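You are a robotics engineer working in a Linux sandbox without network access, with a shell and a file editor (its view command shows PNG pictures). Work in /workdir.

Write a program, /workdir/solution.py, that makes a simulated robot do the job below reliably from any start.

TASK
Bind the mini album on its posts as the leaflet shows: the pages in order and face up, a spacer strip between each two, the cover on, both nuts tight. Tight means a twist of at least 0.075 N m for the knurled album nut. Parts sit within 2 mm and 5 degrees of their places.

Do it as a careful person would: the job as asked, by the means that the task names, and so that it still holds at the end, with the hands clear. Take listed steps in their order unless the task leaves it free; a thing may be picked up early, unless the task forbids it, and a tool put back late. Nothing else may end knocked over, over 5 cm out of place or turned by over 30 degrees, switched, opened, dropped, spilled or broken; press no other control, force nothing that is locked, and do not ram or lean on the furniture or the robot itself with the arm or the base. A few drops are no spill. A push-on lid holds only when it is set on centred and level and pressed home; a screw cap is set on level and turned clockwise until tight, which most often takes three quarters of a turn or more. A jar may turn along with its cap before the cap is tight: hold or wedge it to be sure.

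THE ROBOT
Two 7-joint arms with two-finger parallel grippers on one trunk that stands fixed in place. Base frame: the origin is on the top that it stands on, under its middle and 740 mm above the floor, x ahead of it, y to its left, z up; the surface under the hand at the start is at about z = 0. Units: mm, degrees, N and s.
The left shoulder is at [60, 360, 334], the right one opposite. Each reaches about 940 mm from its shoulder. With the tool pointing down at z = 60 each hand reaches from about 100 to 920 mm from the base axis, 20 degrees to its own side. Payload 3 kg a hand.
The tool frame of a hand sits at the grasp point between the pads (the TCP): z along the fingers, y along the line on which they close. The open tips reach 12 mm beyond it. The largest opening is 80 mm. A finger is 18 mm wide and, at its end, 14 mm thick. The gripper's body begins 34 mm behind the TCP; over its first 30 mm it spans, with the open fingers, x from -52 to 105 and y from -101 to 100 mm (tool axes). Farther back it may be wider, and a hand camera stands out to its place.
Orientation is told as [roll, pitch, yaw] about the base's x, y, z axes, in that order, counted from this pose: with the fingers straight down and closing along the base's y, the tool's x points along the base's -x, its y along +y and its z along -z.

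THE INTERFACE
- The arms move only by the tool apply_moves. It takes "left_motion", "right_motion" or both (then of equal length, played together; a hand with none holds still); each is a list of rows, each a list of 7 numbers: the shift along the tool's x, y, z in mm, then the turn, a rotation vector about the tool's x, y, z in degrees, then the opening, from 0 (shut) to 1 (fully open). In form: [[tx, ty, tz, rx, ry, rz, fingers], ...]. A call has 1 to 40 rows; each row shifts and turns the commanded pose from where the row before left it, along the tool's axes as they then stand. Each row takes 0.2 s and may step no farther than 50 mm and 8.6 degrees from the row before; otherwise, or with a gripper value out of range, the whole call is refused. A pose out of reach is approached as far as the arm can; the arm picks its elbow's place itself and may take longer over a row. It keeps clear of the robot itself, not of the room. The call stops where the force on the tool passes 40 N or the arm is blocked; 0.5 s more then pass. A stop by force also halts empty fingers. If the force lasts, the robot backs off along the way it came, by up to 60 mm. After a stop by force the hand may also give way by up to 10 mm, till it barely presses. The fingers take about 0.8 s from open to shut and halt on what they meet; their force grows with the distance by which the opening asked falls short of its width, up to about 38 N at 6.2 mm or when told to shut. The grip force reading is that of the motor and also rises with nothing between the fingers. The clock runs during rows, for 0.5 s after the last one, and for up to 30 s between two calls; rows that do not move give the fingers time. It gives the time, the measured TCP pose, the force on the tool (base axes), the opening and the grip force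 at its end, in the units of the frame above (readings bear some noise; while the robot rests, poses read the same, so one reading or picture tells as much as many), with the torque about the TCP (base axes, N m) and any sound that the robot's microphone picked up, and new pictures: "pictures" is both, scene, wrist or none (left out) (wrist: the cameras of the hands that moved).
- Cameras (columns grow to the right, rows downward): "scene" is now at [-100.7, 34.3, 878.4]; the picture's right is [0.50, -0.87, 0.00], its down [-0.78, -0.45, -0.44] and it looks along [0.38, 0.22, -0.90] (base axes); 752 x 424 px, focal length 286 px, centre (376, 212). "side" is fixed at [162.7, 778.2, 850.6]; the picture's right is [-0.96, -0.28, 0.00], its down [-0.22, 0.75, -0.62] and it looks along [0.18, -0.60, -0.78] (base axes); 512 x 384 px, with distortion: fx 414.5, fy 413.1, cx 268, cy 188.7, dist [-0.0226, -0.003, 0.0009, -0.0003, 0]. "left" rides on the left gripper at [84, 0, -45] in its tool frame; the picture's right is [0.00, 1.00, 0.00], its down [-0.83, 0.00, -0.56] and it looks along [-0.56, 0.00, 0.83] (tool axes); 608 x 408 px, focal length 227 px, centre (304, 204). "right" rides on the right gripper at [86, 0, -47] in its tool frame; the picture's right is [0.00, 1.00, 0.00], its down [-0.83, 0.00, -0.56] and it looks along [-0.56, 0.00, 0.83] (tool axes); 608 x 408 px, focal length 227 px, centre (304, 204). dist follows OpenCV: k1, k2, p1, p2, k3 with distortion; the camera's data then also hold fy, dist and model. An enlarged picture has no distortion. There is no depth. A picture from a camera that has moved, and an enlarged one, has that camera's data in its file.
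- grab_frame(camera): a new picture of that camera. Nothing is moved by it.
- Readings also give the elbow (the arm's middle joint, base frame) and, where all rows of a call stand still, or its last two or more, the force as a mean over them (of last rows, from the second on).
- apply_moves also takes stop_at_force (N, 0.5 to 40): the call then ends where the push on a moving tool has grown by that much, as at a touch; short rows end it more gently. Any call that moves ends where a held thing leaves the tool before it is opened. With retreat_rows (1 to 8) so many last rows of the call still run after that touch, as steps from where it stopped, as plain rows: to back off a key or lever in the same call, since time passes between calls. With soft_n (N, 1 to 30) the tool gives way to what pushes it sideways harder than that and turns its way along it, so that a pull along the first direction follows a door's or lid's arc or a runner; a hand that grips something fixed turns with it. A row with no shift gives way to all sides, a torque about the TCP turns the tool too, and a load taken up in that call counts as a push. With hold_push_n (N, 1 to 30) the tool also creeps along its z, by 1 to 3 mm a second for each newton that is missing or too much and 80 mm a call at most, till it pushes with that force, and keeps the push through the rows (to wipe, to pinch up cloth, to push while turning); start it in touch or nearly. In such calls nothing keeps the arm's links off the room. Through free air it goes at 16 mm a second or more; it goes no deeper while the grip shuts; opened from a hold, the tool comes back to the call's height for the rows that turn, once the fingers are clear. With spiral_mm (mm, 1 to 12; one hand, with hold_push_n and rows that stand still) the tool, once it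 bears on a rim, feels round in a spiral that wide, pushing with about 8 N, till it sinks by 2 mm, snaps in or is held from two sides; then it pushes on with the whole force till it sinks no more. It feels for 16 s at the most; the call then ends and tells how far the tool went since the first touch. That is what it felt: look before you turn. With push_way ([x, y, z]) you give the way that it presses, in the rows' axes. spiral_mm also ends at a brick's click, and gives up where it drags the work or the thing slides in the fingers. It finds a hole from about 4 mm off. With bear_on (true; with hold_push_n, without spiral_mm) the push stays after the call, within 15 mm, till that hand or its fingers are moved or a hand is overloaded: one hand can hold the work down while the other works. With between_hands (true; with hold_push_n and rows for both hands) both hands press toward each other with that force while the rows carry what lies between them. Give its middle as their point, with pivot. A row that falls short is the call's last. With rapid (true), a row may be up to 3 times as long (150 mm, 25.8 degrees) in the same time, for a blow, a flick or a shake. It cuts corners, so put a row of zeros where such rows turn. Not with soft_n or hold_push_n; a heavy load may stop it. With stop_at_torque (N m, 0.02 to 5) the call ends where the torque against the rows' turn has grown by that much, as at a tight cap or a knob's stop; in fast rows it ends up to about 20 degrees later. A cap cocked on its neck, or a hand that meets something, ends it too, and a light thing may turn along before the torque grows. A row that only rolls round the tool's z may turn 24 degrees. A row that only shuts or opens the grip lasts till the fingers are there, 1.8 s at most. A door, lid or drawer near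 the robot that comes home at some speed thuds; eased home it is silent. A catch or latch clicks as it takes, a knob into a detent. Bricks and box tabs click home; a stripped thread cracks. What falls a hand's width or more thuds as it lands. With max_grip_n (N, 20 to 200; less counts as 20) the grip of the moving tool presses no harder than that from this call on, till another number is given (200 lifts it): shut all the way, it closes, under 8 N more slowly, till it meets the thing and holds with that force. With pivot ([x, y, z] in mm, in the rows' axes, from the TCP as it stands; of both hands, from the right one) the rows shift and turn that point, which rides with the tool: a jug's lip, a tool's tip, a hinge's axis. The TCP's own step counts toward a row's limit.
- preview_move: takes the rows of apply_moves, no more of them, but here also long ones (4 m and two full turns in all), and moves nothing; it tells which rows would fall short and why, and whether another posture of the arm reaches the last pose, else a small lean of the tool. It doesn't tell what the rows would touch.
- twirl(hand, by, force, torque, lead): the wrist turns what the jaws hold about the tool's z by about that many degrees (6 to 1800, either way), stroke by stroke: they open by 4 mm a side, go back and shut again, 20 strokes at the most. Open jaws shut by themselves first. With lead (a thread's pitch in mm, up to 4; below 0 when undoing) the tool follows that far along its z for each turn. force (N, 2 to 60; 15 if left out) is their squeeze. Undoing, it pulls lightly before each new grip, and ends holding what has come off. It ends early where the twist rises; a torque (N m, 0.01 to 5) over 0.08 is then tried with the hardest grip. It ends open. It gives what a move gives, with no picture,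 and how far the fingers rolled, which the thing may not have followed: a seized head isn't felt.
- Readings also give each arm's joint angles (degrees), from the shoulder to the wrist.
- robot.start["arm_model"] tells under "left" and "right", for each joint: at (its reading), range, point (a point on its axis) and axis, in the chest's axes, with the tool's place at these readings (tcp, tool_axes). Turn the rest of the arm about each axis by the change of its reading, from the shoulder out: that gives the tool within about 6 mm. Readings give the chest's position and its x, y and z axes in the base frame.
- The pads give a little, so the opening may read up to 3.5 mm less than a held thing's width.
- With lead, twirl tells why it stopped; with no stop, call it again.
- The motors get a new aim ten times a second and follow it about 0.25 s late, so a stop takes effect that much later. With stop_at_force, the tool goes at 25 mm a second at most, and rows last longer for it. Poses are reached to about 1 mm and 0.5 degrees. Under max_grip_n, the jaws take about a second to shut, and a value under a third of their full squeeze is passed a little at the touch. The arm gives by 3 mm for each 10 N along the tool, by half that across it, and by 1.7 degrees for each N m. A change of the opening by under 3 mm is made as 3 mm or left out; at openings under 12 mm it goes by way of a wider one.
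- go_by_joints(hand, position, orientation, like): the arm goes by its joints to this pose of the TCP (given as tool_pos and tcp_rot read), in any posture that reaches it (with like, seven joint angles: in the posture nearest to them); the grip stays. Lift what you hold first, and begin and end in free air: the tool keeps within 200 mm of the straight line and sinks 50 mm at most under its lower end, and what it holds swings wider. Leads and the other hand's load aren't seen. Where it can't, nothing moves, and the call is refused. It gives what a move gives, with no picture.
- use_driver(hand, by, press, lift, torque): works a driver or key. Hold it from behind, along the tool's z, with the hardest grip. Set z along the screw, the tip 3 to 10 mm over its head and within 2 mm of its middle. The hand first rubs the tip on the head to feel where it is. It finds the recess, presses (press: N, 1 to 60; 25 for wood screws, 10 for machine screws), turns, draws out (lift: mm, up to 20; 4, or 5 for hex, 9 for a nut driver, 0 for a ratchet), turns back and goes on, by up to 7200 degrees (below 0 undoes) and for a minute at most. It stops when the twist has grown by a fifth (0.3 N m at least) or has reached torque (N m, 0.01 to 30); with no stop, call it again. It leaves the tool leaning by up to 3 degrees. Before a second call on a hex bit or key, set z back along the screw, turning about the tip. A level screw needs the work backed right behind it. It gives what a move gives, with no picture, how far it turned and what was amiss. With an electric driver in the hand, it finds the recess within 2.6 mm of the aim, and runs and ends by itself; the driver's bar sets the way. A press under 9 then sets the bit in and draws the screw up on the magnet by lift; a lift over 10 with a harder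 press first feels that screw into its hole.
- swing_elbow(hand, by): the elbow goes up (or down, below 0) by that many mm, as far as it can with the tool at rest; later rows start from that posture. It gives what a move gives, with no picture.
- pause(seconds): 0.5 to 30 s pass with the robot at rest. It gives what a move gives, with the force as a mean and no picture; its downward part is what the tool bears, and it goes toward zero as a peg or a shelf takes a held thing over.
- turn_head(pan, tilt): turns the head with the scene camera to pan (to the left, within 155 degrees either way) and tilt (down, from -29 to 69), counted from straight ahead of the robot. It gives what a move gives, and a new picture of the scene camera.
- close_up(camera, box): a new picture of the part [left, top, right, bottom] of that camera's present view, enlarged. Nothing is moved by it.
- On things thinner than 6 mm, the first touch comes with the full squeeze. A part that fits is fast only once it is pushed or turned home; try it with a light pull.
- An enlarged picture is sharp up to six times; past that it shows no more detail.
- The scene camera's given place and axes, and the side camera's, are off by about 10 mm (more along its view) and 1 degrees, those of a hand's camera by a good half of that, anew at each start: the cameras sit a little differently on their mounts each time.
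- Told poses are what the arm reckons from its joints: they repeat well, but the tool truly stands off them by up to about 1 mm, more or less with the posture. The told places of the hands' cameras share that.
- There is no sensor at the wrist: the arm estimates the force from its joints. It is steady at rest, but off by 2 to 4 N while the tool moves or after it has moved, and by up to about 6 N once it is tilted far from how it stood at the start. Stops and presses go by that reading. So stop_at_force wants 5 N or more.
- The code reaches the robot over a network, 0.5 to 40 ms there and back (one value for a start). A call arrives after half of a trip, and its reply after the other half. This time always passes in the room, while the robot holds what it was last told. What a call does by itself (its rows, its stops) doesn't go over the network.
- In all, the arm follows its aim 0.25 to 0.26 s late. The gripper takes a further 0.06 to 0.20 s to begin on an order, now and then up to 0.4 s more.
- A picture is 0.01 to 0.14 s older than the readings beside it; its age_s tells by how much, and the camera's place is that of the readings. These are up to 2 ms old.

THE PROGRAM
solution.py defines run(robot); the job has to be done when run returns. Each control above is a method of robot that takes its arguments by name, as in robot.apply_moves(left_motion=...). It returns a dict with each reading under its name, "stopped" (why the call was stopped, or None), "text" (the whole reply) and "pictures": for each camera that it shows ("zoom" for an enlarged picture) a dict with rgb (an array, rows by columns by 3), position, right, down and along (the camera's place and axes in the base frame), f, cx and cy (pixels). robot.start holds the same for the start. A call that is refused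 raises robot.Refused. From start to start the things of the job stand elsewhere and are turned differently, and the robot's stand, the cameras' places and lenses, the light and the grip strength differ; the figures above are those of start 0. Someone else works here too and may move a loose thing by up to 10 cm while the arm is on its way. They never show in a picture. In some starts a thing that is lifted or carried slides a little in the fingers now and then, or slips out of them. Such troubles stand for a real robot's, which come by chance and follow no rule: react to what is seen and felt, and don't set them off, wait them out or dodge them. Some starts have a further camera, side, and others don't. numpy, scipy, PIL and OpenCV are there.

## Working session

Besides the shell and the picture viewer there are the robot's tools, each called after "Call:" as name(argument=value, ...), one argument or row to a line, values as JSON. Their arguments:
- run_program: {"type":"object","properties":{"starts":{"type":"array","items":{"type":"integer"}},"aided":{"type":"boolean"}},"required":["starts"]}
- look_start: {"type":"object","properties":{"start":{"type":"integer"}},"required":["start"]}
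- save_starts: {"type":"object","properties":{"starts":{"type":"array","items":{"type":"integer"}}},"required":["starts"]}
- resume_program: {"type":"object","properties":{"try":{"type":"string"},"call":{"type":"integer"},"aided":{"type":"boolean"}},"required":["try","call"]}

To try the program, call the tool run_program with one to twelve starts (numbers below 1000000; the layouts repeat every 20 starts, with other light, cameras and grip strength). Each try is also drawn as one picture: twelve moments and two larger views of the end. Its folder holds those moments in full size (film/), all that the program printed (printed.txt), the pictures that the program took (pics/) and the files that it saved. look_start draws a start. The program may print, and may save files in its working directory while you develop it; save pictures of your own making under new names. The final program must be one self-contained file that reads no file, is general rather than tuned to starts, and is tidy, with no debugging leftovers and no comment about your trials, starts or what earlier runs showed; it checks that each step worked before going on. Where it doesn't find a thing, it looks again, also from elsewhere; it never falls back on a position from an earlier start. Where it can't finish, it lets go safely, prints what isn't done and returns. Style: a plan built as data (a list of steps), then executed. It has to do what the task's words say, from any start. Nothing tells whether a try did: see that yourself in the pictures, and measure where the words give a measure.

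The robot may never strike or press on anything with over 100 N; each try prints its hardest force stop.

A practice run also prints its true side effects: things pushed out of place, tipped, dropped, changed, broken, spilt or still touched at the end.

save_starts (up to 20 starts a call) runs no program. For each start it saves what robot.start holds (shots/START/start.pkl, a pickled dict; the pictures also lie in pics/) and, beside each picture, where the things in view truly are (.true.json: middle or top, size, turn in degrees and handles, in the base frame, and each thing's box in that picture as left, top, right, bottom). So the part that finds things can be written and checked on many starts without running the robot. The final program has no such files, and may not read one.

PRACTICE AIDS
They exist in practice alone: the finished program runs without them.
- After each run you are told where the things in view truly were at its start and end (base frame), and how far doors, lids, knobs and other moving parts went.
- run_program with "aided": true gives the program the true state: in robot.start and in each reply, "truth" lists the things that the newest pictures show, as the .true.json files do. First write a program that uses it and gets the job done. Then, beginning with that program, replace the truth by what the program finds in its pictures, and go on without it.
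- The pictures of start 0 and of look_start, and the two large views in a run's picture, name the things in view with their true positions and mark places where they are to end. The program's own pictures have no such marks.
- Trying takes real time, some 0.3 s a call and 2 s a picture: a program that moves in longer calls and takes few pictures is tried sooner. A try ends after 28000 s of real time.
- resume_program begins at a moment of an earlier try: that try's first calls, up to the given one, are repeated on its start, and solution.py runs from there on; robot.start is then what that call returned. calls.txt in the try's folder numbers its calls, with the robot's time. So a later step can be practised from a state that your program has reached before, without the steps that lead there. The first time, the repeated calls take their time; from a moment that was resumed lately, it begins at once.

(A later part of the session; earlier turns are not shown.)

Call:
run_program(
  starts=[41000,41003,41005,41006,41007,41012,41014,41017,41018,41019],
  aided=true,
)

```text
start 41000: the program ran to its end; ended at 1402 s after 1192 calls; force stops 6, the hardest at 45 N; side effects: none; picture: runs/053_start41000/film.png
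truly, at the start (base frame, mm): blue album page middle [340.0, -20.0, 18.0], turned -90.0 degrees; spacer strip middle [335.0, 465.0, 16.0], turned 0.0 degrees; pink album page middle [255.0, 360.0, 18.0], turned -90.0 degrees; spacer strip middle [335.0, -125.0, 16.0], turned 0.0 degrees; green album page middle [425.0, 360.0, 18.0], turned -90.0 degrees; spacer strip middle [335.0, 515.0, 16.0], turned 0.0 degrees; yellow album page middle [255.0, -20.0, 18.0], turned -90.0 degrees; spacer strip middle [335.0, -175.0, 16.0], turned 0.0 degrees; purple album page middle [340.0, 360.0, 16.0], turned -90.0 degrees; rose-print album cover middle [425.0, -20.0, 16.0], turned -90.0 degrees; knurled album nut middle [380.0, 210.0, 12.0], turned -90.0 degrees; knurled album nut middle [380.0, 130.0, 12.0], turned -90.0 degrees; mini album leaflet middle [613.0, 295.0, 133.0], turned -89.0 degrees; keepsake lid middle [590.0, -450.0, 19.0], turned -90.0 degrees; grey craft board middle [350.0, 170.0, 7.0], turned -90.0 degrees; keepsake box middle [345.0, -450.0, 24.0], turned -90.0 degrees
truly, at the end (base frame, mm): blue album page middle [291.0, 164.0, 15.0], turned -88.0 degrees; spacer strip middle [339.0, 461.0, 16.0], turned 2.0 degrees; pink album page middle [262.0, 354.0, 18.0], turned -88.0 degrees; spacer strip middle [345.0, -149.0, 8.0], turned 1.0 degrees; green album page middle [432.0, 359.0, 18.0], turned -88.0 degrees; spacer strip middle [337.0, 511.0, 16.0], turned 2.0 degrees; yellow album page middle [263.0, -35.0, 18.0], turned -75.0 degrees; spacer strip middle [253.0, -173.0, 8.0], turned -8.0 degrees; purple album page middle [347.0, 356.0, 16.0], turned -88.0 degrees; rose-print album cover middle [442.0, -21.0, 16.0], turned -89.0 degrees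; knurled album nut middle [391.0, 207.0, 12.0], turned -88.0 degrees; knurled album nut middle [393.0, 128.0, 12.0], turned -88.0 degrees; keepsake box middle [345.0, -450.0, 24.0], turned -90.0 degrees; napkin middle [549.0, 785.0, 25.0], its own corners [[579.0, 877.0, 2.0], [527.0, 819.0, 10.0], [568.0, 668.0, 0.0], [619.0, 694.0, 48.0]], 18% lying open; keepsake lid middle [590.0, -450.0, 19.0], turned -90.0 degrees
The leaflet's order: blue, pink, green, yellow, purple
  Trying again: the fingers did not get hold of the blue
  Trying again: the fingers did not get hold of the blue
  Trying again: no grip fits the blue where it lies
  Trying again: the fingers did not get hold of the blue
  Trying again: the fingers did not get hold of the blue
  Trying again: no grip fits the blue where it lies
  Trying again: the fingers did not get hold of the spacer
  Trying again: the fingers did not get hold of the spacer
  Trying again: the fingers did not get hold of the spacer
  Trying again: the fingers did not get hold of the spacer
  Trying again: the fingers did not get hold of the spacer
  Trying again: no grip fits the spacer where it lies
  Trying again: the fingers did not get hold of the spacer
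  Trying again: the fingers did not get hold of the spacer
  Trying again: the fingers did not get hold of the spacer
  Trying again: the fingers did not get hold of the spacer
  Trying again: the fingers did not get hold of the spacer
  Trying again: no grip fits the spacer where it lies
  Trying again: the fingers did not get hold of the spacer
  Trying again: the fingers did not get hold of the spacer
  Trying again: the fingers did not get hold of the spacer
  Trying again: the fingers did not get hold of the spacer
  Trying again: the fingers did not get hold of the spacer
  Trying again: no grip fits the spacer where it lies
  Trying again: the fingers did not get hold of the spacer
  Trying again: the fingers did not get hold of the spacer
  Trying again: the fingers did not get hold of the spacer
  Trying again: the fingers did not get hold of the spacer
  Trying again: the fingers did not get hold of the spacer
  Trying again: no grip fits the spacer where it lies
Stopped: it went wrong too often
Not done: put on spacer 1; put on page 2; put on spacer 2; put on page 3; put on spacer 3; put on page 4; put on spacer 4; put on page 5; put on the cover; screw the first nut tight; screw the second nut tight; make sure the first nut is still tight; clear the hands

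start 41003: the program ran to its end; ended at 583 s after 539 calls; force stops 0; side effects: none; picture: runs/053_start41003/film.png
truly, at the start (base frame, mm): blue album page middle [340.0, -20.0, 18.0], turned -90.0 degrees; spacer strip middle [335.0, 465.0, 16.0], turned 0.0 degrees; pink album page middle [255.0, 360.0, 18.0], turned -90.0 degrees; spacer strip middle [335.0, -125.0, 16.0], turned 0.0 degrees; green album page middle [425.0, 360.0, 18.0], turned -90.0 degrees; spacer strip middle [335.0, 515.0, 16.0], turned 0.0 degrees; yellow album page middle [255.0, -20.0, 18.0], turned -90.0 degrees; spacer strip middle [335.0, -175.0, 16.0], turned 0.0 degrees; purple album page middle [340.0, 360.0, 16.0], turned -90.0 degrees; rose-print album cover middle [425.0, -20.0, 16.0], turned -90.0 degrees; knurled album nut middle [369.0, 220.0, 12.0], turned -79.0 degrees; knurled album nut middle [380.0, 130.0, 12.0], turned -90.0 degrees; mini album leaflet middle [609.0, 228.0, 133.0], turned -90.0 degrees; grey craft board middle [350.0, 170.0, 7.0], turned -90.0 degrees; album back with posts middle [280.0, 170.0, 30.0], turned -90.0 degrees; keepsake lid middle [590.0, -450.0, 19.0], turned -90.0 degrees
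truly, at the end (base frame, mm): blue album page middle [280.0, 171.0, 15.0], turned -90.0 degrees; spacer strip middle [335.0, 466.0, 16.0], turned 0.0 degrees; pink album page middle [284.0, 215.0, 40.0], turned -87.0 degrees; spacer strip middle [299.0, 171.0, 16.0], turned 91.0 degrees; green album page middle [425.0, 361.0, 18.0], turned -90.0 degrees; spacer strip middle [335.0, 516.0, 16.0], turned 0.0 degrees; yellow album page middle [255.0, -20.0, 18.0], turned -90.0 degrees; spacer strip middle [335.0, -174.0, 16.0], turned 0.0 degrees; purple album page middle [340.0, 361.0, 16.0], turned -90.0 degrees; rose-print album cover middle [425.0, -19.0, 16.0], turned -90.0 degrees; knurled album nut middle [369.0, 221.0, 12.0], turned -79.0 degrees; knurled album nut middle [380.0, 131.0, 12.0], turned -90.0 degrees; keepsake box middle [345.0, -450.0, 24.0], turned -90.0 degrees; napkin middle [549.0, 785.0, 25.0], its own corners [[579.0, 877.0, 2.0], [527.0, 819.0, 10.0], [568.0, 668.0, 0.0], [619.0, 694.0, 48.0]], 18% lying open; keepsake lid middle [590.0, -450.0, 19.0], turned -90.0 degrees
The leaflet's order: blue, pink, green, yellow, purple
  Trying again: the pink is not where it was
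Stopped: no loose pink was found
Not done: put on page 2; put on spacer 2; put on page 3; put on spacer 3; put on page 4; put on spacer 4; put on page 5; put on the cover; screw the first nut tight; screw the second nut tight; make sure the first nut is still tight; clear the hands

start 41005: the program ran to its end; ended at 522 s after 614 calls; force stops 0; side effects: none; picture: runs/053_start41005/film.png
truly, at the start (base frame, mm): blue album page middle [340.0, -20.0, 18.0], turned -90.0 degrees; spacer strip middle [335.0, 465.0, 16.0], turned 0.0 degrees; pink album page middle [255.0, 360.0, 18.0], turned -90.0 degrees; spacer strip middle [335.0, -125.0, 16.0], turned 0.0 degrees; green album page middle [425.0, 360.0, 18.0], turned -90.0 degrees; spacer strip middle [335.0, 515.0, 16.0], turned 0.0 degrees; yellow album page middle [255.0, -20.0, 18.0], turned -90.0 degrees; spacer strip middle [335.0, -175.0, 16.0], turned 0.0 degrees; purple album page middle [340.0, 360.0, 16.0], turned -90.0 degrees; rose-print album cover middle [425.0, -20.0, 16.0], turned -90.0 degrees; knurled album nut middle [380.0, 210.0, 12.0], turned -90.0 degrees; knurled album nut middle [377.0, 111.0, 12.0], turned 14.0 degrees; mini album leaflet middle [618.0, 133.0, 133.0], turned -91.0 degrees; grey craft board middle [350.0, 170.0, 7.0], turned -90.0 degrees; keepsake lid middle [590.0, -450.0, 19.0], turned -90.0 degrees; album back with posts middle [280.0, 170.0, 30.0], turned -90.0 degrees
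truly, at the end (base frame, mm): blue album page middle [279.0, 170.0, 15.0], turned -90.0 degrees; spacer strip middle [335.0, 465.0, 16.0], turned 0.0 degrees; pink album page middle [255.0, 357.0, 18.0], turned -65.0 degrees; spacer strip middle [335.0, -125.0, 16.0], turned 0.0 degrees; green album page middle [425.0, 360.0, 18.0], turned -90.0 degrees; spacer strip middle [335.0, 515.0, 16.0], turned 0.0 degrees; yellow album page middle [255.0, -19.0, 18.0], turned -90.0 degrees; spacer strip middle [298.0, 170.0, 16.0], turned 90.0 degrees; purple album page middle [340.0, 360.0, 16.0], turned -90.0 degrees; rose-print album cover middle [425.0, -20.0, 16.0], turned -90.0 degrees; knurled album nut middle [380.0, 210.0, 12.0], turned -90.0 degrees; knurled album nut middle [377.0, 111.0, 12.0], turned 14.0 degrees; album back with posts middle [280.0, 170.0, 30.0], turned -90.0 degrees; grey craft board middle [350.0, 170.0, 7.0], turned -90.0 degrees; keepsake box middle [345.0, -450.0, 24.0], turned -90.0 degrees; mini album leaflet middle [618.0, 133.0, 133.0], turned -91.0 degrees
The leaflet's order: blue, pink, green, yellow, purple
  Trying again: the fingers did not get hold of the pink
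  Trying again: the fingers did not get hold of the pink
Stopped: the left hand can't rise from the board
Not done: put on page 2; put on spacer 2; put on page 3; put on spacer 3; put on page 4; put on spacer 4; put on page 5; put on the cover; screw the first nut tight; screw the second nut tight; make sure the first nut is still tight; clear the hands
The hands could not be cleared: the left hand can't rise from the board

start 41006: the program ran to its end; ended at 1726 s after 1841 calls; force stops 0; side effects: none; picture: runs/053_start41006/film.png
truly, at the start (base frame, mm): blue album page middle [290.0, 80.0, 18.0], turned -90.0 degrees; spacer strip middle [285.0, 565.0, 16.0], turned 0.0 degrees; pink album page middle [205.0, 460.0, 18.0], turned -90.0 degrees; spacer strip middle [285.0, -25.0, 16.0], turned 0.0 degrees; green album page middle [375.0, 460.0, 18.0], turned -90.0 degrees; spacer strip middle [285.0, 615.0, 16.0], turned 0.0 degrees; yellow album page middle [205.0, 80.0, 18.0], turned -90.0 degrees; spacer strip middle [285.0, -75.0, 16.0], turned 0.0 degrees; purple album page middle [290.0, 460.0, 16.0], turned -90.0 degrees; rose-print album cover middle [375.0, 80.0, 16.0], turned -90.0 degrees; knurled album nut middle [330.0, 310.0, 12.0], turned -90.0 degrees; knurled album nut middle [330.0, 230.0, 12.0], turned -90.0 degrees; mini album leaflet middle [564.0, 252.0, 133.0], turned -92.0 degrees; grey craft board middle [300.0, 270.0, 7.0], turned -90.0 degrees; album back with posts middle [230.0, 270.0, 30.0], turned -90.0 degrees
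truly, at the end (base frame, mm): blue album page middle [230.0, 272.0, 15.0], turned -90.0 degrees; spacer strip middle [248.0, 272.0, 23.0], turned 89.0 degrees; pink album page middle [230.0, 272.0, 22.0], turned -90.0 degrees; spacer strip middle [249.0, 272.0, 16.0], turned 90.0 degrees; green album page middle [230.0, 272.0, 29.0], turned -91.0 degrees; spacer strip middle [249.0, 271.0, 37.0], turned 89.0 degrees; yellow album page middle [230.0, 272.0, 36.0], turned -91.0 degrees; spacer strip middle [249.0, 272.0, 30.0], turned 89.0 degrees; purple album page middle [230.0, 272.0, 41.0], turned -91.0 degrees; rose-print album cover middle [231.0, 272.0, 44.0], turned -91.0 degrees; knurled album nut middle [248.0, 231.0, 57.0], turned -90.0 degrees; knurled album nut middle [342.0, 260.0, 12.0], turned -96.0 degrees; keepsake box middle [295.0, -350.0, 24.0], turned -90.0 degrees; napkin middle [499.0, 885.0, 25.0], its own corners [[529.0, 977.0, 2.0], [477.0, 919.0, 10.0], [518.0, 768.0, 0.0], [569.0, 794.0, 48.0]], 18% lying open
The leaflet's order: blue, pink, green, yellow, purple
  Trying again: the fingers did not get hold of the spacer
  Trying again: the fingers did not get hold of the spacer
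  Trying again: the fingers did not get hold of the purple
  Trying again: no grip fits the nut where it lies
  Trying again: the nut has moved
  Trying again: the nut has moved
  Trying again: the nut has moved
  Trying again: the nut has moved
  Trying again: the nut has moved
  Trying again: the nut has moved
  Trying again: the nut has moved
  Trying again: the nut has moved
  Trying again: the nut has moved
  Trying again: the nut has moved
  Trying again: the nut has moved
  Trying again: the nut has moved
  Trying again: the nut has moved
  Trying again: the nut has moved
  Trying again: the nut has moved
  Trying again: the nut has moved
  Trying again: the nut is not where it was
  Trying again: the nut has moved
  Trying again: the nut has moved
  Trying again: the nut has moved
  Trying again: the nut has moved
  Trying again: the nut has moved
  Trying again: the nut has moved
Stopped: it went wrong too often
Not done: screw the second nut tight; make sure the first nut is still tight; clear the hands

start 41007: the program ran to its end; ended at 1232 s after 1282 calls; force stops 1, the hardest at 40 N; side effects: none; picture: runs/053_start41007/film.png
truly, at the start (base frame, mm): blue album page middle [340.0, -20.0, 18.0], turned -90.0 degrees; spacer strip middle [335.0, 465.0, 16.0], turned 0.0 degrees; pink album page middle [255.0, 360.0, 18.0], turned -90.0 degrees; spacer strip middle [335.0, -125.0, 16.0], turned 0.0 degrees; green album page middle [425.0, 360.0, 18.0], turned -90.0 degrees; spacer strip middle [335.0, 515.0, 16.0], turned 0.0 degrees; yellow album page middle [255.0, -20.0, 18.0], turned -90.0 degrees; spacer strip middle [335.0, -175.0, 16.0], turned 0.0 degrees; purple album page middle [340.0, 360.0, 16.0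], turned -90.0 degrees; rose-print album cover middle [425.0, -20.0, 16.0], turned -90.0 degrees; knurled album nut middle [380.0, 210.0, 12.0], turned -90.0 degrees; knurled album nut middle [379.0, 140.0, 12.0], turned -105.0 degrees; mini album leaflet middle [613.0, 170.0, 133.0], turned -90.0 degrees; grey craft board middle [350.0, 170.0, 7.0], turned -90.0 degrees; keepsake lid middle [590.0, -450.0, 19.0], turned -90.0 degrees; album back with posts middle [280.0, 170.0, 30.0], turned -90.0 degrees
truly, at the end (base frame, mm): blue album page middle [287.0, 171.0, 15.0], turned -90.0 degrees; spacer strip middle [306.0, 171.0, 37.0], turned 90.0 degrees; pink album page middle [287.0, 172.0, 22.0], turned -90.0 degrees; spacer strip middle [306.0, 171.0, 16.0], turned 90.0 degrees; green album page middle [287.0, 172.0, 29.0], turned -90.0 degrees; spacer strip middle [306.0, 171.0, 30.0], turned 90.0 degrees; yellow album page middle [288.0, 171.0, 36.0], turned -91.0 degrees; spacer strip middle [306.0, 171.0, 23.0], turned 90.0 degrees; purple album page middle [288.0, 171.0, 41.0], turned -90.0 degrees; rose-print album cover middle [288.0, 171.0, 44.0], turned -90.0 degrees; knurled album nut middle [306.0, 211.0, 57.0], turned -86.0 degrees; knurled album nut middle [306.0, 131.0, 57.0], turned 147.0 degrees; keepsake box middle [345.0, -450.0, 24.0], turned -90.0 degrees; napkin middle [549.0, 785.0, 25.0], its own corners [[579.0, 877.0, 2.0], [527.0, 819.0, 10.0], [568.0, 668.0, 0.0], [619.0, 694.0, 48.0]], 18% lying open; keepsake lid middle [590.0, -450.0, 19.0], turned -90.0 degrees
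The leaflet's order: blue, pink, green, yellow, purple
  Trying again: the blue slipped out of the fingers
  Trying again: the fingers did not get hold of the yellow
  Trying again: the fingers did not get hold of the yellow
  Trying again: the yellow's holes did not find the posts
The album is bound.

start 41012: the program ran to its end; ended at 1357 s after 1262 calls; force stops 0; side effects: none; picture: runs/053_start41012/film.png
truly, at the start (base frame, mm): blue album page middle [340.0, -20.0, 18.0], turned -90.0 degrees; spacer strip middle [335.0, 465.0, 16.0], turned 0.0 degrees; pink album page middle [255.0, 360.0, 18.0], turned -90.0 degrees; spacer strip middle [335.0, -125.0, 16.0], turned 0.0 degrees; green album page middle [425.0, 360.0, 18.0], turned -90.0 degrees; spacer strip middle [335.0, 515.0, 16.0], turned 0.0 degrees; yellow album page middle [255.0, -20.0, 18.0], turned -90.0 degrees; spacer strip middle [335.0, -175.0, 16.0], turned 0.0 degrees; purple album page middle [340.0, 360.0, 16.0], turned -90.0 degrees; rose-print album cover middle [425.0, -20.0, 16.0], turned -90.0 degrees; knurled album nut middle [380.0, 210.0, 12.0], turned -90.0 degrees; knurled album nut middle [396.0, 141.0, 12.0], turned 65.0 degrees; mini album leaflet middle [608.0, 173.0, 133.0], turned -90.0 degrees; keepsake lid middle [590.0, -450.0, 19.0], turned -90.0 degrees; keepsake box middle [345.0, -450.0, 24.0], turned -90.0 degrees; grey craft board middle [350.0, 170.0, 7.0], turned -90.0 degrees
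truly, at the end (base frame, mm): blue album page middle [288.0, 257.0, 18.0], turned -85.0 degrees; spacer strip middle [305.0, 259.0, 41.0], turned 95.0 degrees; pink album page middle [287.0, 256.0, 30.0], turned -85.0 degrees; spacer strip middle [329.0, -38.0, 16.0], turned -2.0 degrees; green album page middle [286.0, 257.0, 37.0], turned -85.0 degrees; spacer strip middle [306.0, 259.0, 21.0], turned 95.0 degrees; yellow album page middle [279.0, 171.0, 23.0], turned -91.0 degrees; spacer strip middle [305.0, 258.0, 33.0], turned 95.0 degrees; purple album page middle [278.0, 220.0, 25.0], turned -91.0 degrees; rose-print album cover middle [422.0, 65.0, 16.0], turned -92.0 degrees; knurled album nut middle [383.0, 296.0, 12.0], turned -92.0 degrees; knurled album nut middle [398.0, 227.0, 12.0], turned 63.0 degrees; keepsake box middle [345.0, -450.0, 24.0], turned -90.0 degrees; napkin middle [549.0, 785.0, 25.0], its own corners [[579.0, 877.0, 2.0], [527.0, 819.0, 10.0], [568.0, 668.0, 0.0], [619.0, 694.0, 48.0]], 18% lying open; keepsake lid middle [590.0, -450.0, 19.0], turned -90.0 degrees
The leaflet's order: blue, pink, green, yellow, purple
  Trying again: the pink's holes did not find the posts
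  Trying again: the pink's holes did not find the posts
  Trying again: the pink slipped out of the fingers
  Trying again: the pink slipped out of the fingers
Stopped: the yellow does not lie flat on the stack
Not done: put on page 4; put on spacer 4; put on page 5; put on the cover; screw the first nut tight; screw the second nut tight; make sure the first nut is still tight; clear the hands

start 41014: the program ran to its end; ended at 1317 s after 1325 calls; force stops 0; side effects: none; picture: runs/053_start41014/film.png
truly, at the start (base frame, mm): blue album page middle [340.0, -20.0, 18.0], turned -90.0 degrees; spacer strip middle [335.0, 465.0, 16.0], turned 0.0 degrees; pink album page middle [255.0, 360.0, 18.0], turned -90.0 degrees; spacer strip middle [335.0, -125.0, 16.0], turned 0.0 degrees; green album page middle [425.0, 360.0, 18.0], turned -90.0 degrees; spacer strip middle [335.0, 515.0, 16.0], turned 0.0 degrees; yellow album page middle [255.0, -20.0, 18.0], turned -90.0 degrees; spacer strip middle [335.0, -175.0, 16.0], turned 0.0 degrees; purple album page middle [340.0, 360.0, 16.0], turned -90.0 degrees; rose-print album cover middle [425.0, -20.0, 16.0], turned -90.0 degrees; knurled album nut middle [380.0, 210.0, 12.0], turned -90.0 degrees; knurled album nut middle [394.0, 129.0, 12.0], turned 46.0 degrees; mini album leaflet middle [614.0, 173.0, 133.0], turned -92.0 degrees; grey craft board middle [350.0, 170.0, 7.0], turned -90.0 degrees; album back with posts middle [280.0, 170.0, 30.0], turned -90.0 degrees; keepsake lid middle [590.0, -450.0, 19.0], turned -90.0 degrees
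truly, at the end (base frame, mm): blue album page middle [279.0, 171.0, 15.0], turned -90.0 degrees; spacer strip middle [298.0, 171.0, 16.0], turned 90.0 degrees; pink album page middle [279.0, 171.0, 22.0], turned -90.0 degrees; spacer strip middle [298.0, 171.0, 23.0], turned 90.0 degrees; green album page middle [280.0, 171.0, 29.0], turned -90.0 degrees; spacer strip middle [298.0, 171.0, 30.0], turned 90.0 degrees; yellow album page middle [280.0, 171.0, 36.0], turned -90.0 degrees; spacer strip middle [298.0, 170.0, 37.0], turned 90.0 degrees; purple album page middle [280.0, 171.0, 41.0], turned -90.0 degrees; rose-print album cover middle [280.0, 171.0, 44.0], turned -90.0 degrees; knurled album nut middle [299.0, 211.0, 57.0], turned -90.0 degrees; knurled album nut middle [298.0, 131.0, 57.0], turned 46.0 degrees; keepsake box middle [345.0, -450.0, 24.0], turned -90.0 degrees; napkin middle [549.0, 785.0, 25.0], its own corners [[580.0, 877.0, 2.0], [527.0, 819.0, 10.0], [568.0, 668.0, 0.0], [619.0, 694.0, 48.0]], 18% lying open; keepsake lid middle [590.0, -450.0, 19.0], turned -90.0 degrees
The leaflet's order: blue, pink, green, yellow, purple
  Trying again: the nut has moved
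The album is bound.

start 41017: the program ran to its end; ended at 1561 s after 1483 calls; force stops 1, the hardest at 40 N; side effects: none; picture: runs/053_start41017/film.png
truly, at the start (base frame, mm): blue album page middle [290.0, 30.0, 18.0], turned -90.0 degrees; spacer strip middle [285.0, 515.0, 16.0], turned 0.0 degrees; pink album page middle [205.0, 410.0, 18.0], turned -90.0 degrees; spacer strip middle [285.0, -75.0, 16.0], turned 0.0 degrees; green album page middle [375.0, 410.0, 18.0], turned -90.0 degrees; spacer strip middle [285.0, 565.0, 16.0], turned 0.0 degrees; yellow album page middle [205.0, 30.0, 18.0], turned -90.0 degrees; spacer strip middle [285.0, -125.0, 16.0], turned 0.0 degrees; purple album page middle [290.0, 410.0, 16.0], turned -90.0 degrees; rose-print album cover middle [375.0, 30.0, 16.0], turned -90.0 degrees; knurled album nut middle [330.0, 260.0, 12.0], turned -90.0 degrees; knurled album nut middle [312.0, 198.0, 12.0], turned -24.0 degrees; mini album leaflet middle [570.0, 230.0, 133.0], turned -89.0 degrees; keepsake lid middle [540.0, -400.0, 19.0], turned -90.0 degrees; grey craft board middle [300.0, 220.0, 7.0], turned -90.0 degrees; keepsake box middle [295.0, -400.0, 24.0], turned -90.0 degrees
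truly, at the end (base frame, mm): blue album page middle [229.0, 221.0, 15.0], turned -90.0 degrees; spacer strip middle [248.0, 222.0, 23.0], turned 90.0 degrees; pink album page middle [229.0, 222.0, 22.0], turned -90.0 degrees; spacer strip middle [248.0, 221.0, 16.0], turned -90.0 degrees; green album page middle [229.0, 222.0, 29.0], turned -90.0 degrees; spacer strip middle [248.0, 222.0, 37.0], turned 90.0 degrees; yellow album page middle [229.0, 222.0, 36.0], turned -90.0 degrees; spacer strip middle [248.0, 222.0, 30.0], turned 90.0 degrees; purple album page middle [229.0, 222.0, 41.0], turned -90.0 degrees; rose-print album cover middle [229.0, 222.0, 44.0], turned -90.0 degrees; knurled album nut middle [248.0, 261.0, 57.0], turned -83.0 degrees; knurled album nut middle [248.0, 181.0, 57.0], turned -114.0 degrees; keepsake box middle [295.0, -400.0, 24.0], turned -90.0 degrees; napkin middle [499.0, 835.0, 25.0], its own corners [[529.0, 927.0, 2.0], [477.0, 869.0, 10.0], [518.0, 718.0, 0.0], [569.0, 744.0, 48.0]], 18% lying open; keepsake lid middle [540.0, -400.0, 19.0], turned -90.0 degrees
The leaflet's order: blue, pink, green, yellow, purple
  Trying again: the place to lay it down is taken
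The album is bound.

start 41018: the program ran to its end; ended at 1168 s after 1101 calls; force stops 0; side effects: none; picture: runs/053_start41018/film.png
truly, at the start (base frame, mm): blue album page middle [290.0, 30.0, 18.0], turned -90.0 degrees; spacer strip middle [285.0, 515.0, 16.0], turned 0.0 degrees; pink album page middle [205.0, 410.0, 18.0], turned -90.0 degrees; spacer strip middle [285.0, -75.0, 16.0], turned 0.0 degrees; green album page middle [375.0, 410.0, 18.0], turned -90.0 degrees; spacer strip middle [285.0, 565.0, 16.0], turned 0.0 degrees; yellow album page middle [205.0, 30.0, 18.0], turned -90.0 degrees; spacer strip middle [285.0, -125.0, 16.0], turned 0.0 degrees; purple album page middle [290.0, 410.0, 16.0], turned -90.0 degrees; rose-print album cover middle [375.0, 30.0, 16.0], turned -90.0 degrees; knurled album nut middle [330.0, 260.0, 12.0], turned -90.0 degrees; knurled album nut middle [330.0, 180.0, 12.0], turned -90.0 degrees; mini album leaflet middle [570.0, 223.0, 133.0], turned -89.0 degrees; keepsake lid middle [540.0, -400.0, 19.0], turned -90.0 degrees; grey craft board middle [300.0, 220.0, 7.0], turned -90.0 degrees; album back with posts middle [230.0, 220.0, 30.0], turned -90.0 degrees
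truly, at the end (base frame, mm): blue album page middle [229.0, 220.0, 15.0], turned -90.0 degrees; spacer strip middle [248.0, 221.0, 16.0], turned 90.0 degrees; pink album page middle [229.0, 221.0, 22.0], turned -90.0 degrees; spacer strip middle [248.0, 220.0, 34.0], turned 91.0 degrees; green album page middle [229.0, 221.0, 29.0], turned -90.0 degrees; spacer strip middle [248.0, 221.0, 23.0], turned 90.0 degrees; yellow album page middle [213.0, 155.0, 32.0], turned -84.0 degrees; spacer strip middle [248.0, 221.0, 30.0], turned 91.0 degrees; purple album page middle [230.0, 221.0, 38.0], turned -90.0 degrees; rose-print album cover middle [230.0, 221.0, 41.0], turned -90.0 degrees; knurled album nut middle [330.0, 261.0, 12.0], turned -90.0 degrees; knurled album nut middle [330.0, 180.0, 12.0], turned -90.0 degrees; keepsake box middle [295.0, -400.0, 24.0], turned -90.0 degrees; napkin middle [499.0, 835.0, 25.0], its own corners [[529.0, 927.0, 2.0], [477.0, 869.0, 10.0], [518.0, 718.0, 0.0], [569.0, 744.0, 48.0]], 18% lying open; keepsake lid middle [540.0, -400.0, 19.0], turned -90.0 degrees
The leaflet's order: blue, pink, green, yellow, purple
  Trying again: the place to lay it down is taken
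  Trying again: the spacer can't be made out in the fingers
Stopped: the cover does not lie flat on the stack
Not done: put on the cover; screw the first nut tight; screw the second nut tight; make sure the first nut is still tight; clear the hands

start 41019: the program ran to its end; ended at 1558 s after 1431 calls; force stops 0; side effects: none; picture: runs/053_start41019/film.png
truly, at the start (base frame, mm): blue album page middle [290.0, -120.0, 18.0], turned -90.0 degrees; spacer strip middle [285.0, 365.0, 16.0], turned 0.0 degrees; pink album page middle [205.0, 260.0, 18.0], turned -90.0 degrees; spacer strip middle [285.0, -225.0, 16.0], turned 0.0 degrees; green album page middle [375.0, 260.0, 18.0], turned -90.0 degrees; spacer strip middle [285.0, 415.0, 16.0], turned 0.0 degrees; yellow album page middle [205.0, -120.0, 18.0], turned -90.0 degrees; spacer strip middle [285.0, -275.0, 16.0], turned 0.0 degrees; purple album page middle [290.0, 260.0, 16.0], turned -90.0 degrees; rose-print album cover middle [375.0, -120.0, 16.0], turned -90.0 degrees; knurled album nut middle [330.0, 110.0, 12.0], turned -90.0 degrees; knurled album nut middle [330.0, 30.0, 12.0], turned -90.0 degrees; mini album leaflet middle [563.0, 53.0, 133.0], turned -90.0 degrees; keepsake box middle [295.0, -550.0, 24.0], turned -90.0 degrees; keepsake lid middle [540.0, -550.0, 19.0], turned -90.0 degrees; grey craft board middle [300.0, 70.0, 7.0], turned -90.0 degrees
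truly, at the end (base frame, mm): blue album page middle [229.0, 70.0, 15.0], turned -90.0 degrees; spacer strip middle [248.0, 70.0, 37.0], turned -90.0 degrees; pink album page middle [229.0, 70.0, 22.0], turned -90.0 degrees; spacer strip middle [248.0, 70.0, 23.0], turned 90.0 degrees; green album page middle [229.0, 70.0, 29.0], turned -90.0 degrees; spacer strip middle [248.0, 70.0, 16.0], turned 90.0 degrees; yellow album page middle [229.0, 70.0, 36.0], turned -90.0 degrees; spacer strip middle [248.0, 70.0, 30.0], turned 90.0 degrees; purple album page middle [230.0, 70.0, 41.0], turned -90.0 degrees; rose-print album cover middle [230.0, 70.0, 44.0], turned -90.0 degrees; knurled album nut middle [248.0, 110.0, 57.0], turned -138.0 degrees; knurled album nut middle [248.0, 30.0, 57.0], turned -46.0 degrees; keepsake box middle [295.0, -550.0, 24.0], turned -90.0 degrees; napkin middle [499.0, 685.0, 25.0], its own corners [[530.0, 777.0, 2.0], [477.0, 719.0, 10.0], [518.0, 568.0, 0.0], [569.0, 594.0, 48.0]], 18% lying open; keepsake lid middle [540.0, -550.0, 19.0], turned -90.0 degrees
The leaflet's order: blue, pink, green, yellow, purple
  Trying again: the blue slipped out of the fingers
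  Trying again: no grip fits the spacer where it lies
  Trying again: the way to it was blocked
  Trying again: the cover is not where it was
  Trying again: the cover is not where it was
  Trying again: the cover is not where it was
  Trying again: the cover is not where it was
  Trying again: the cover is not where it was
  Trying again: the nut has moved
The album is bound.
```

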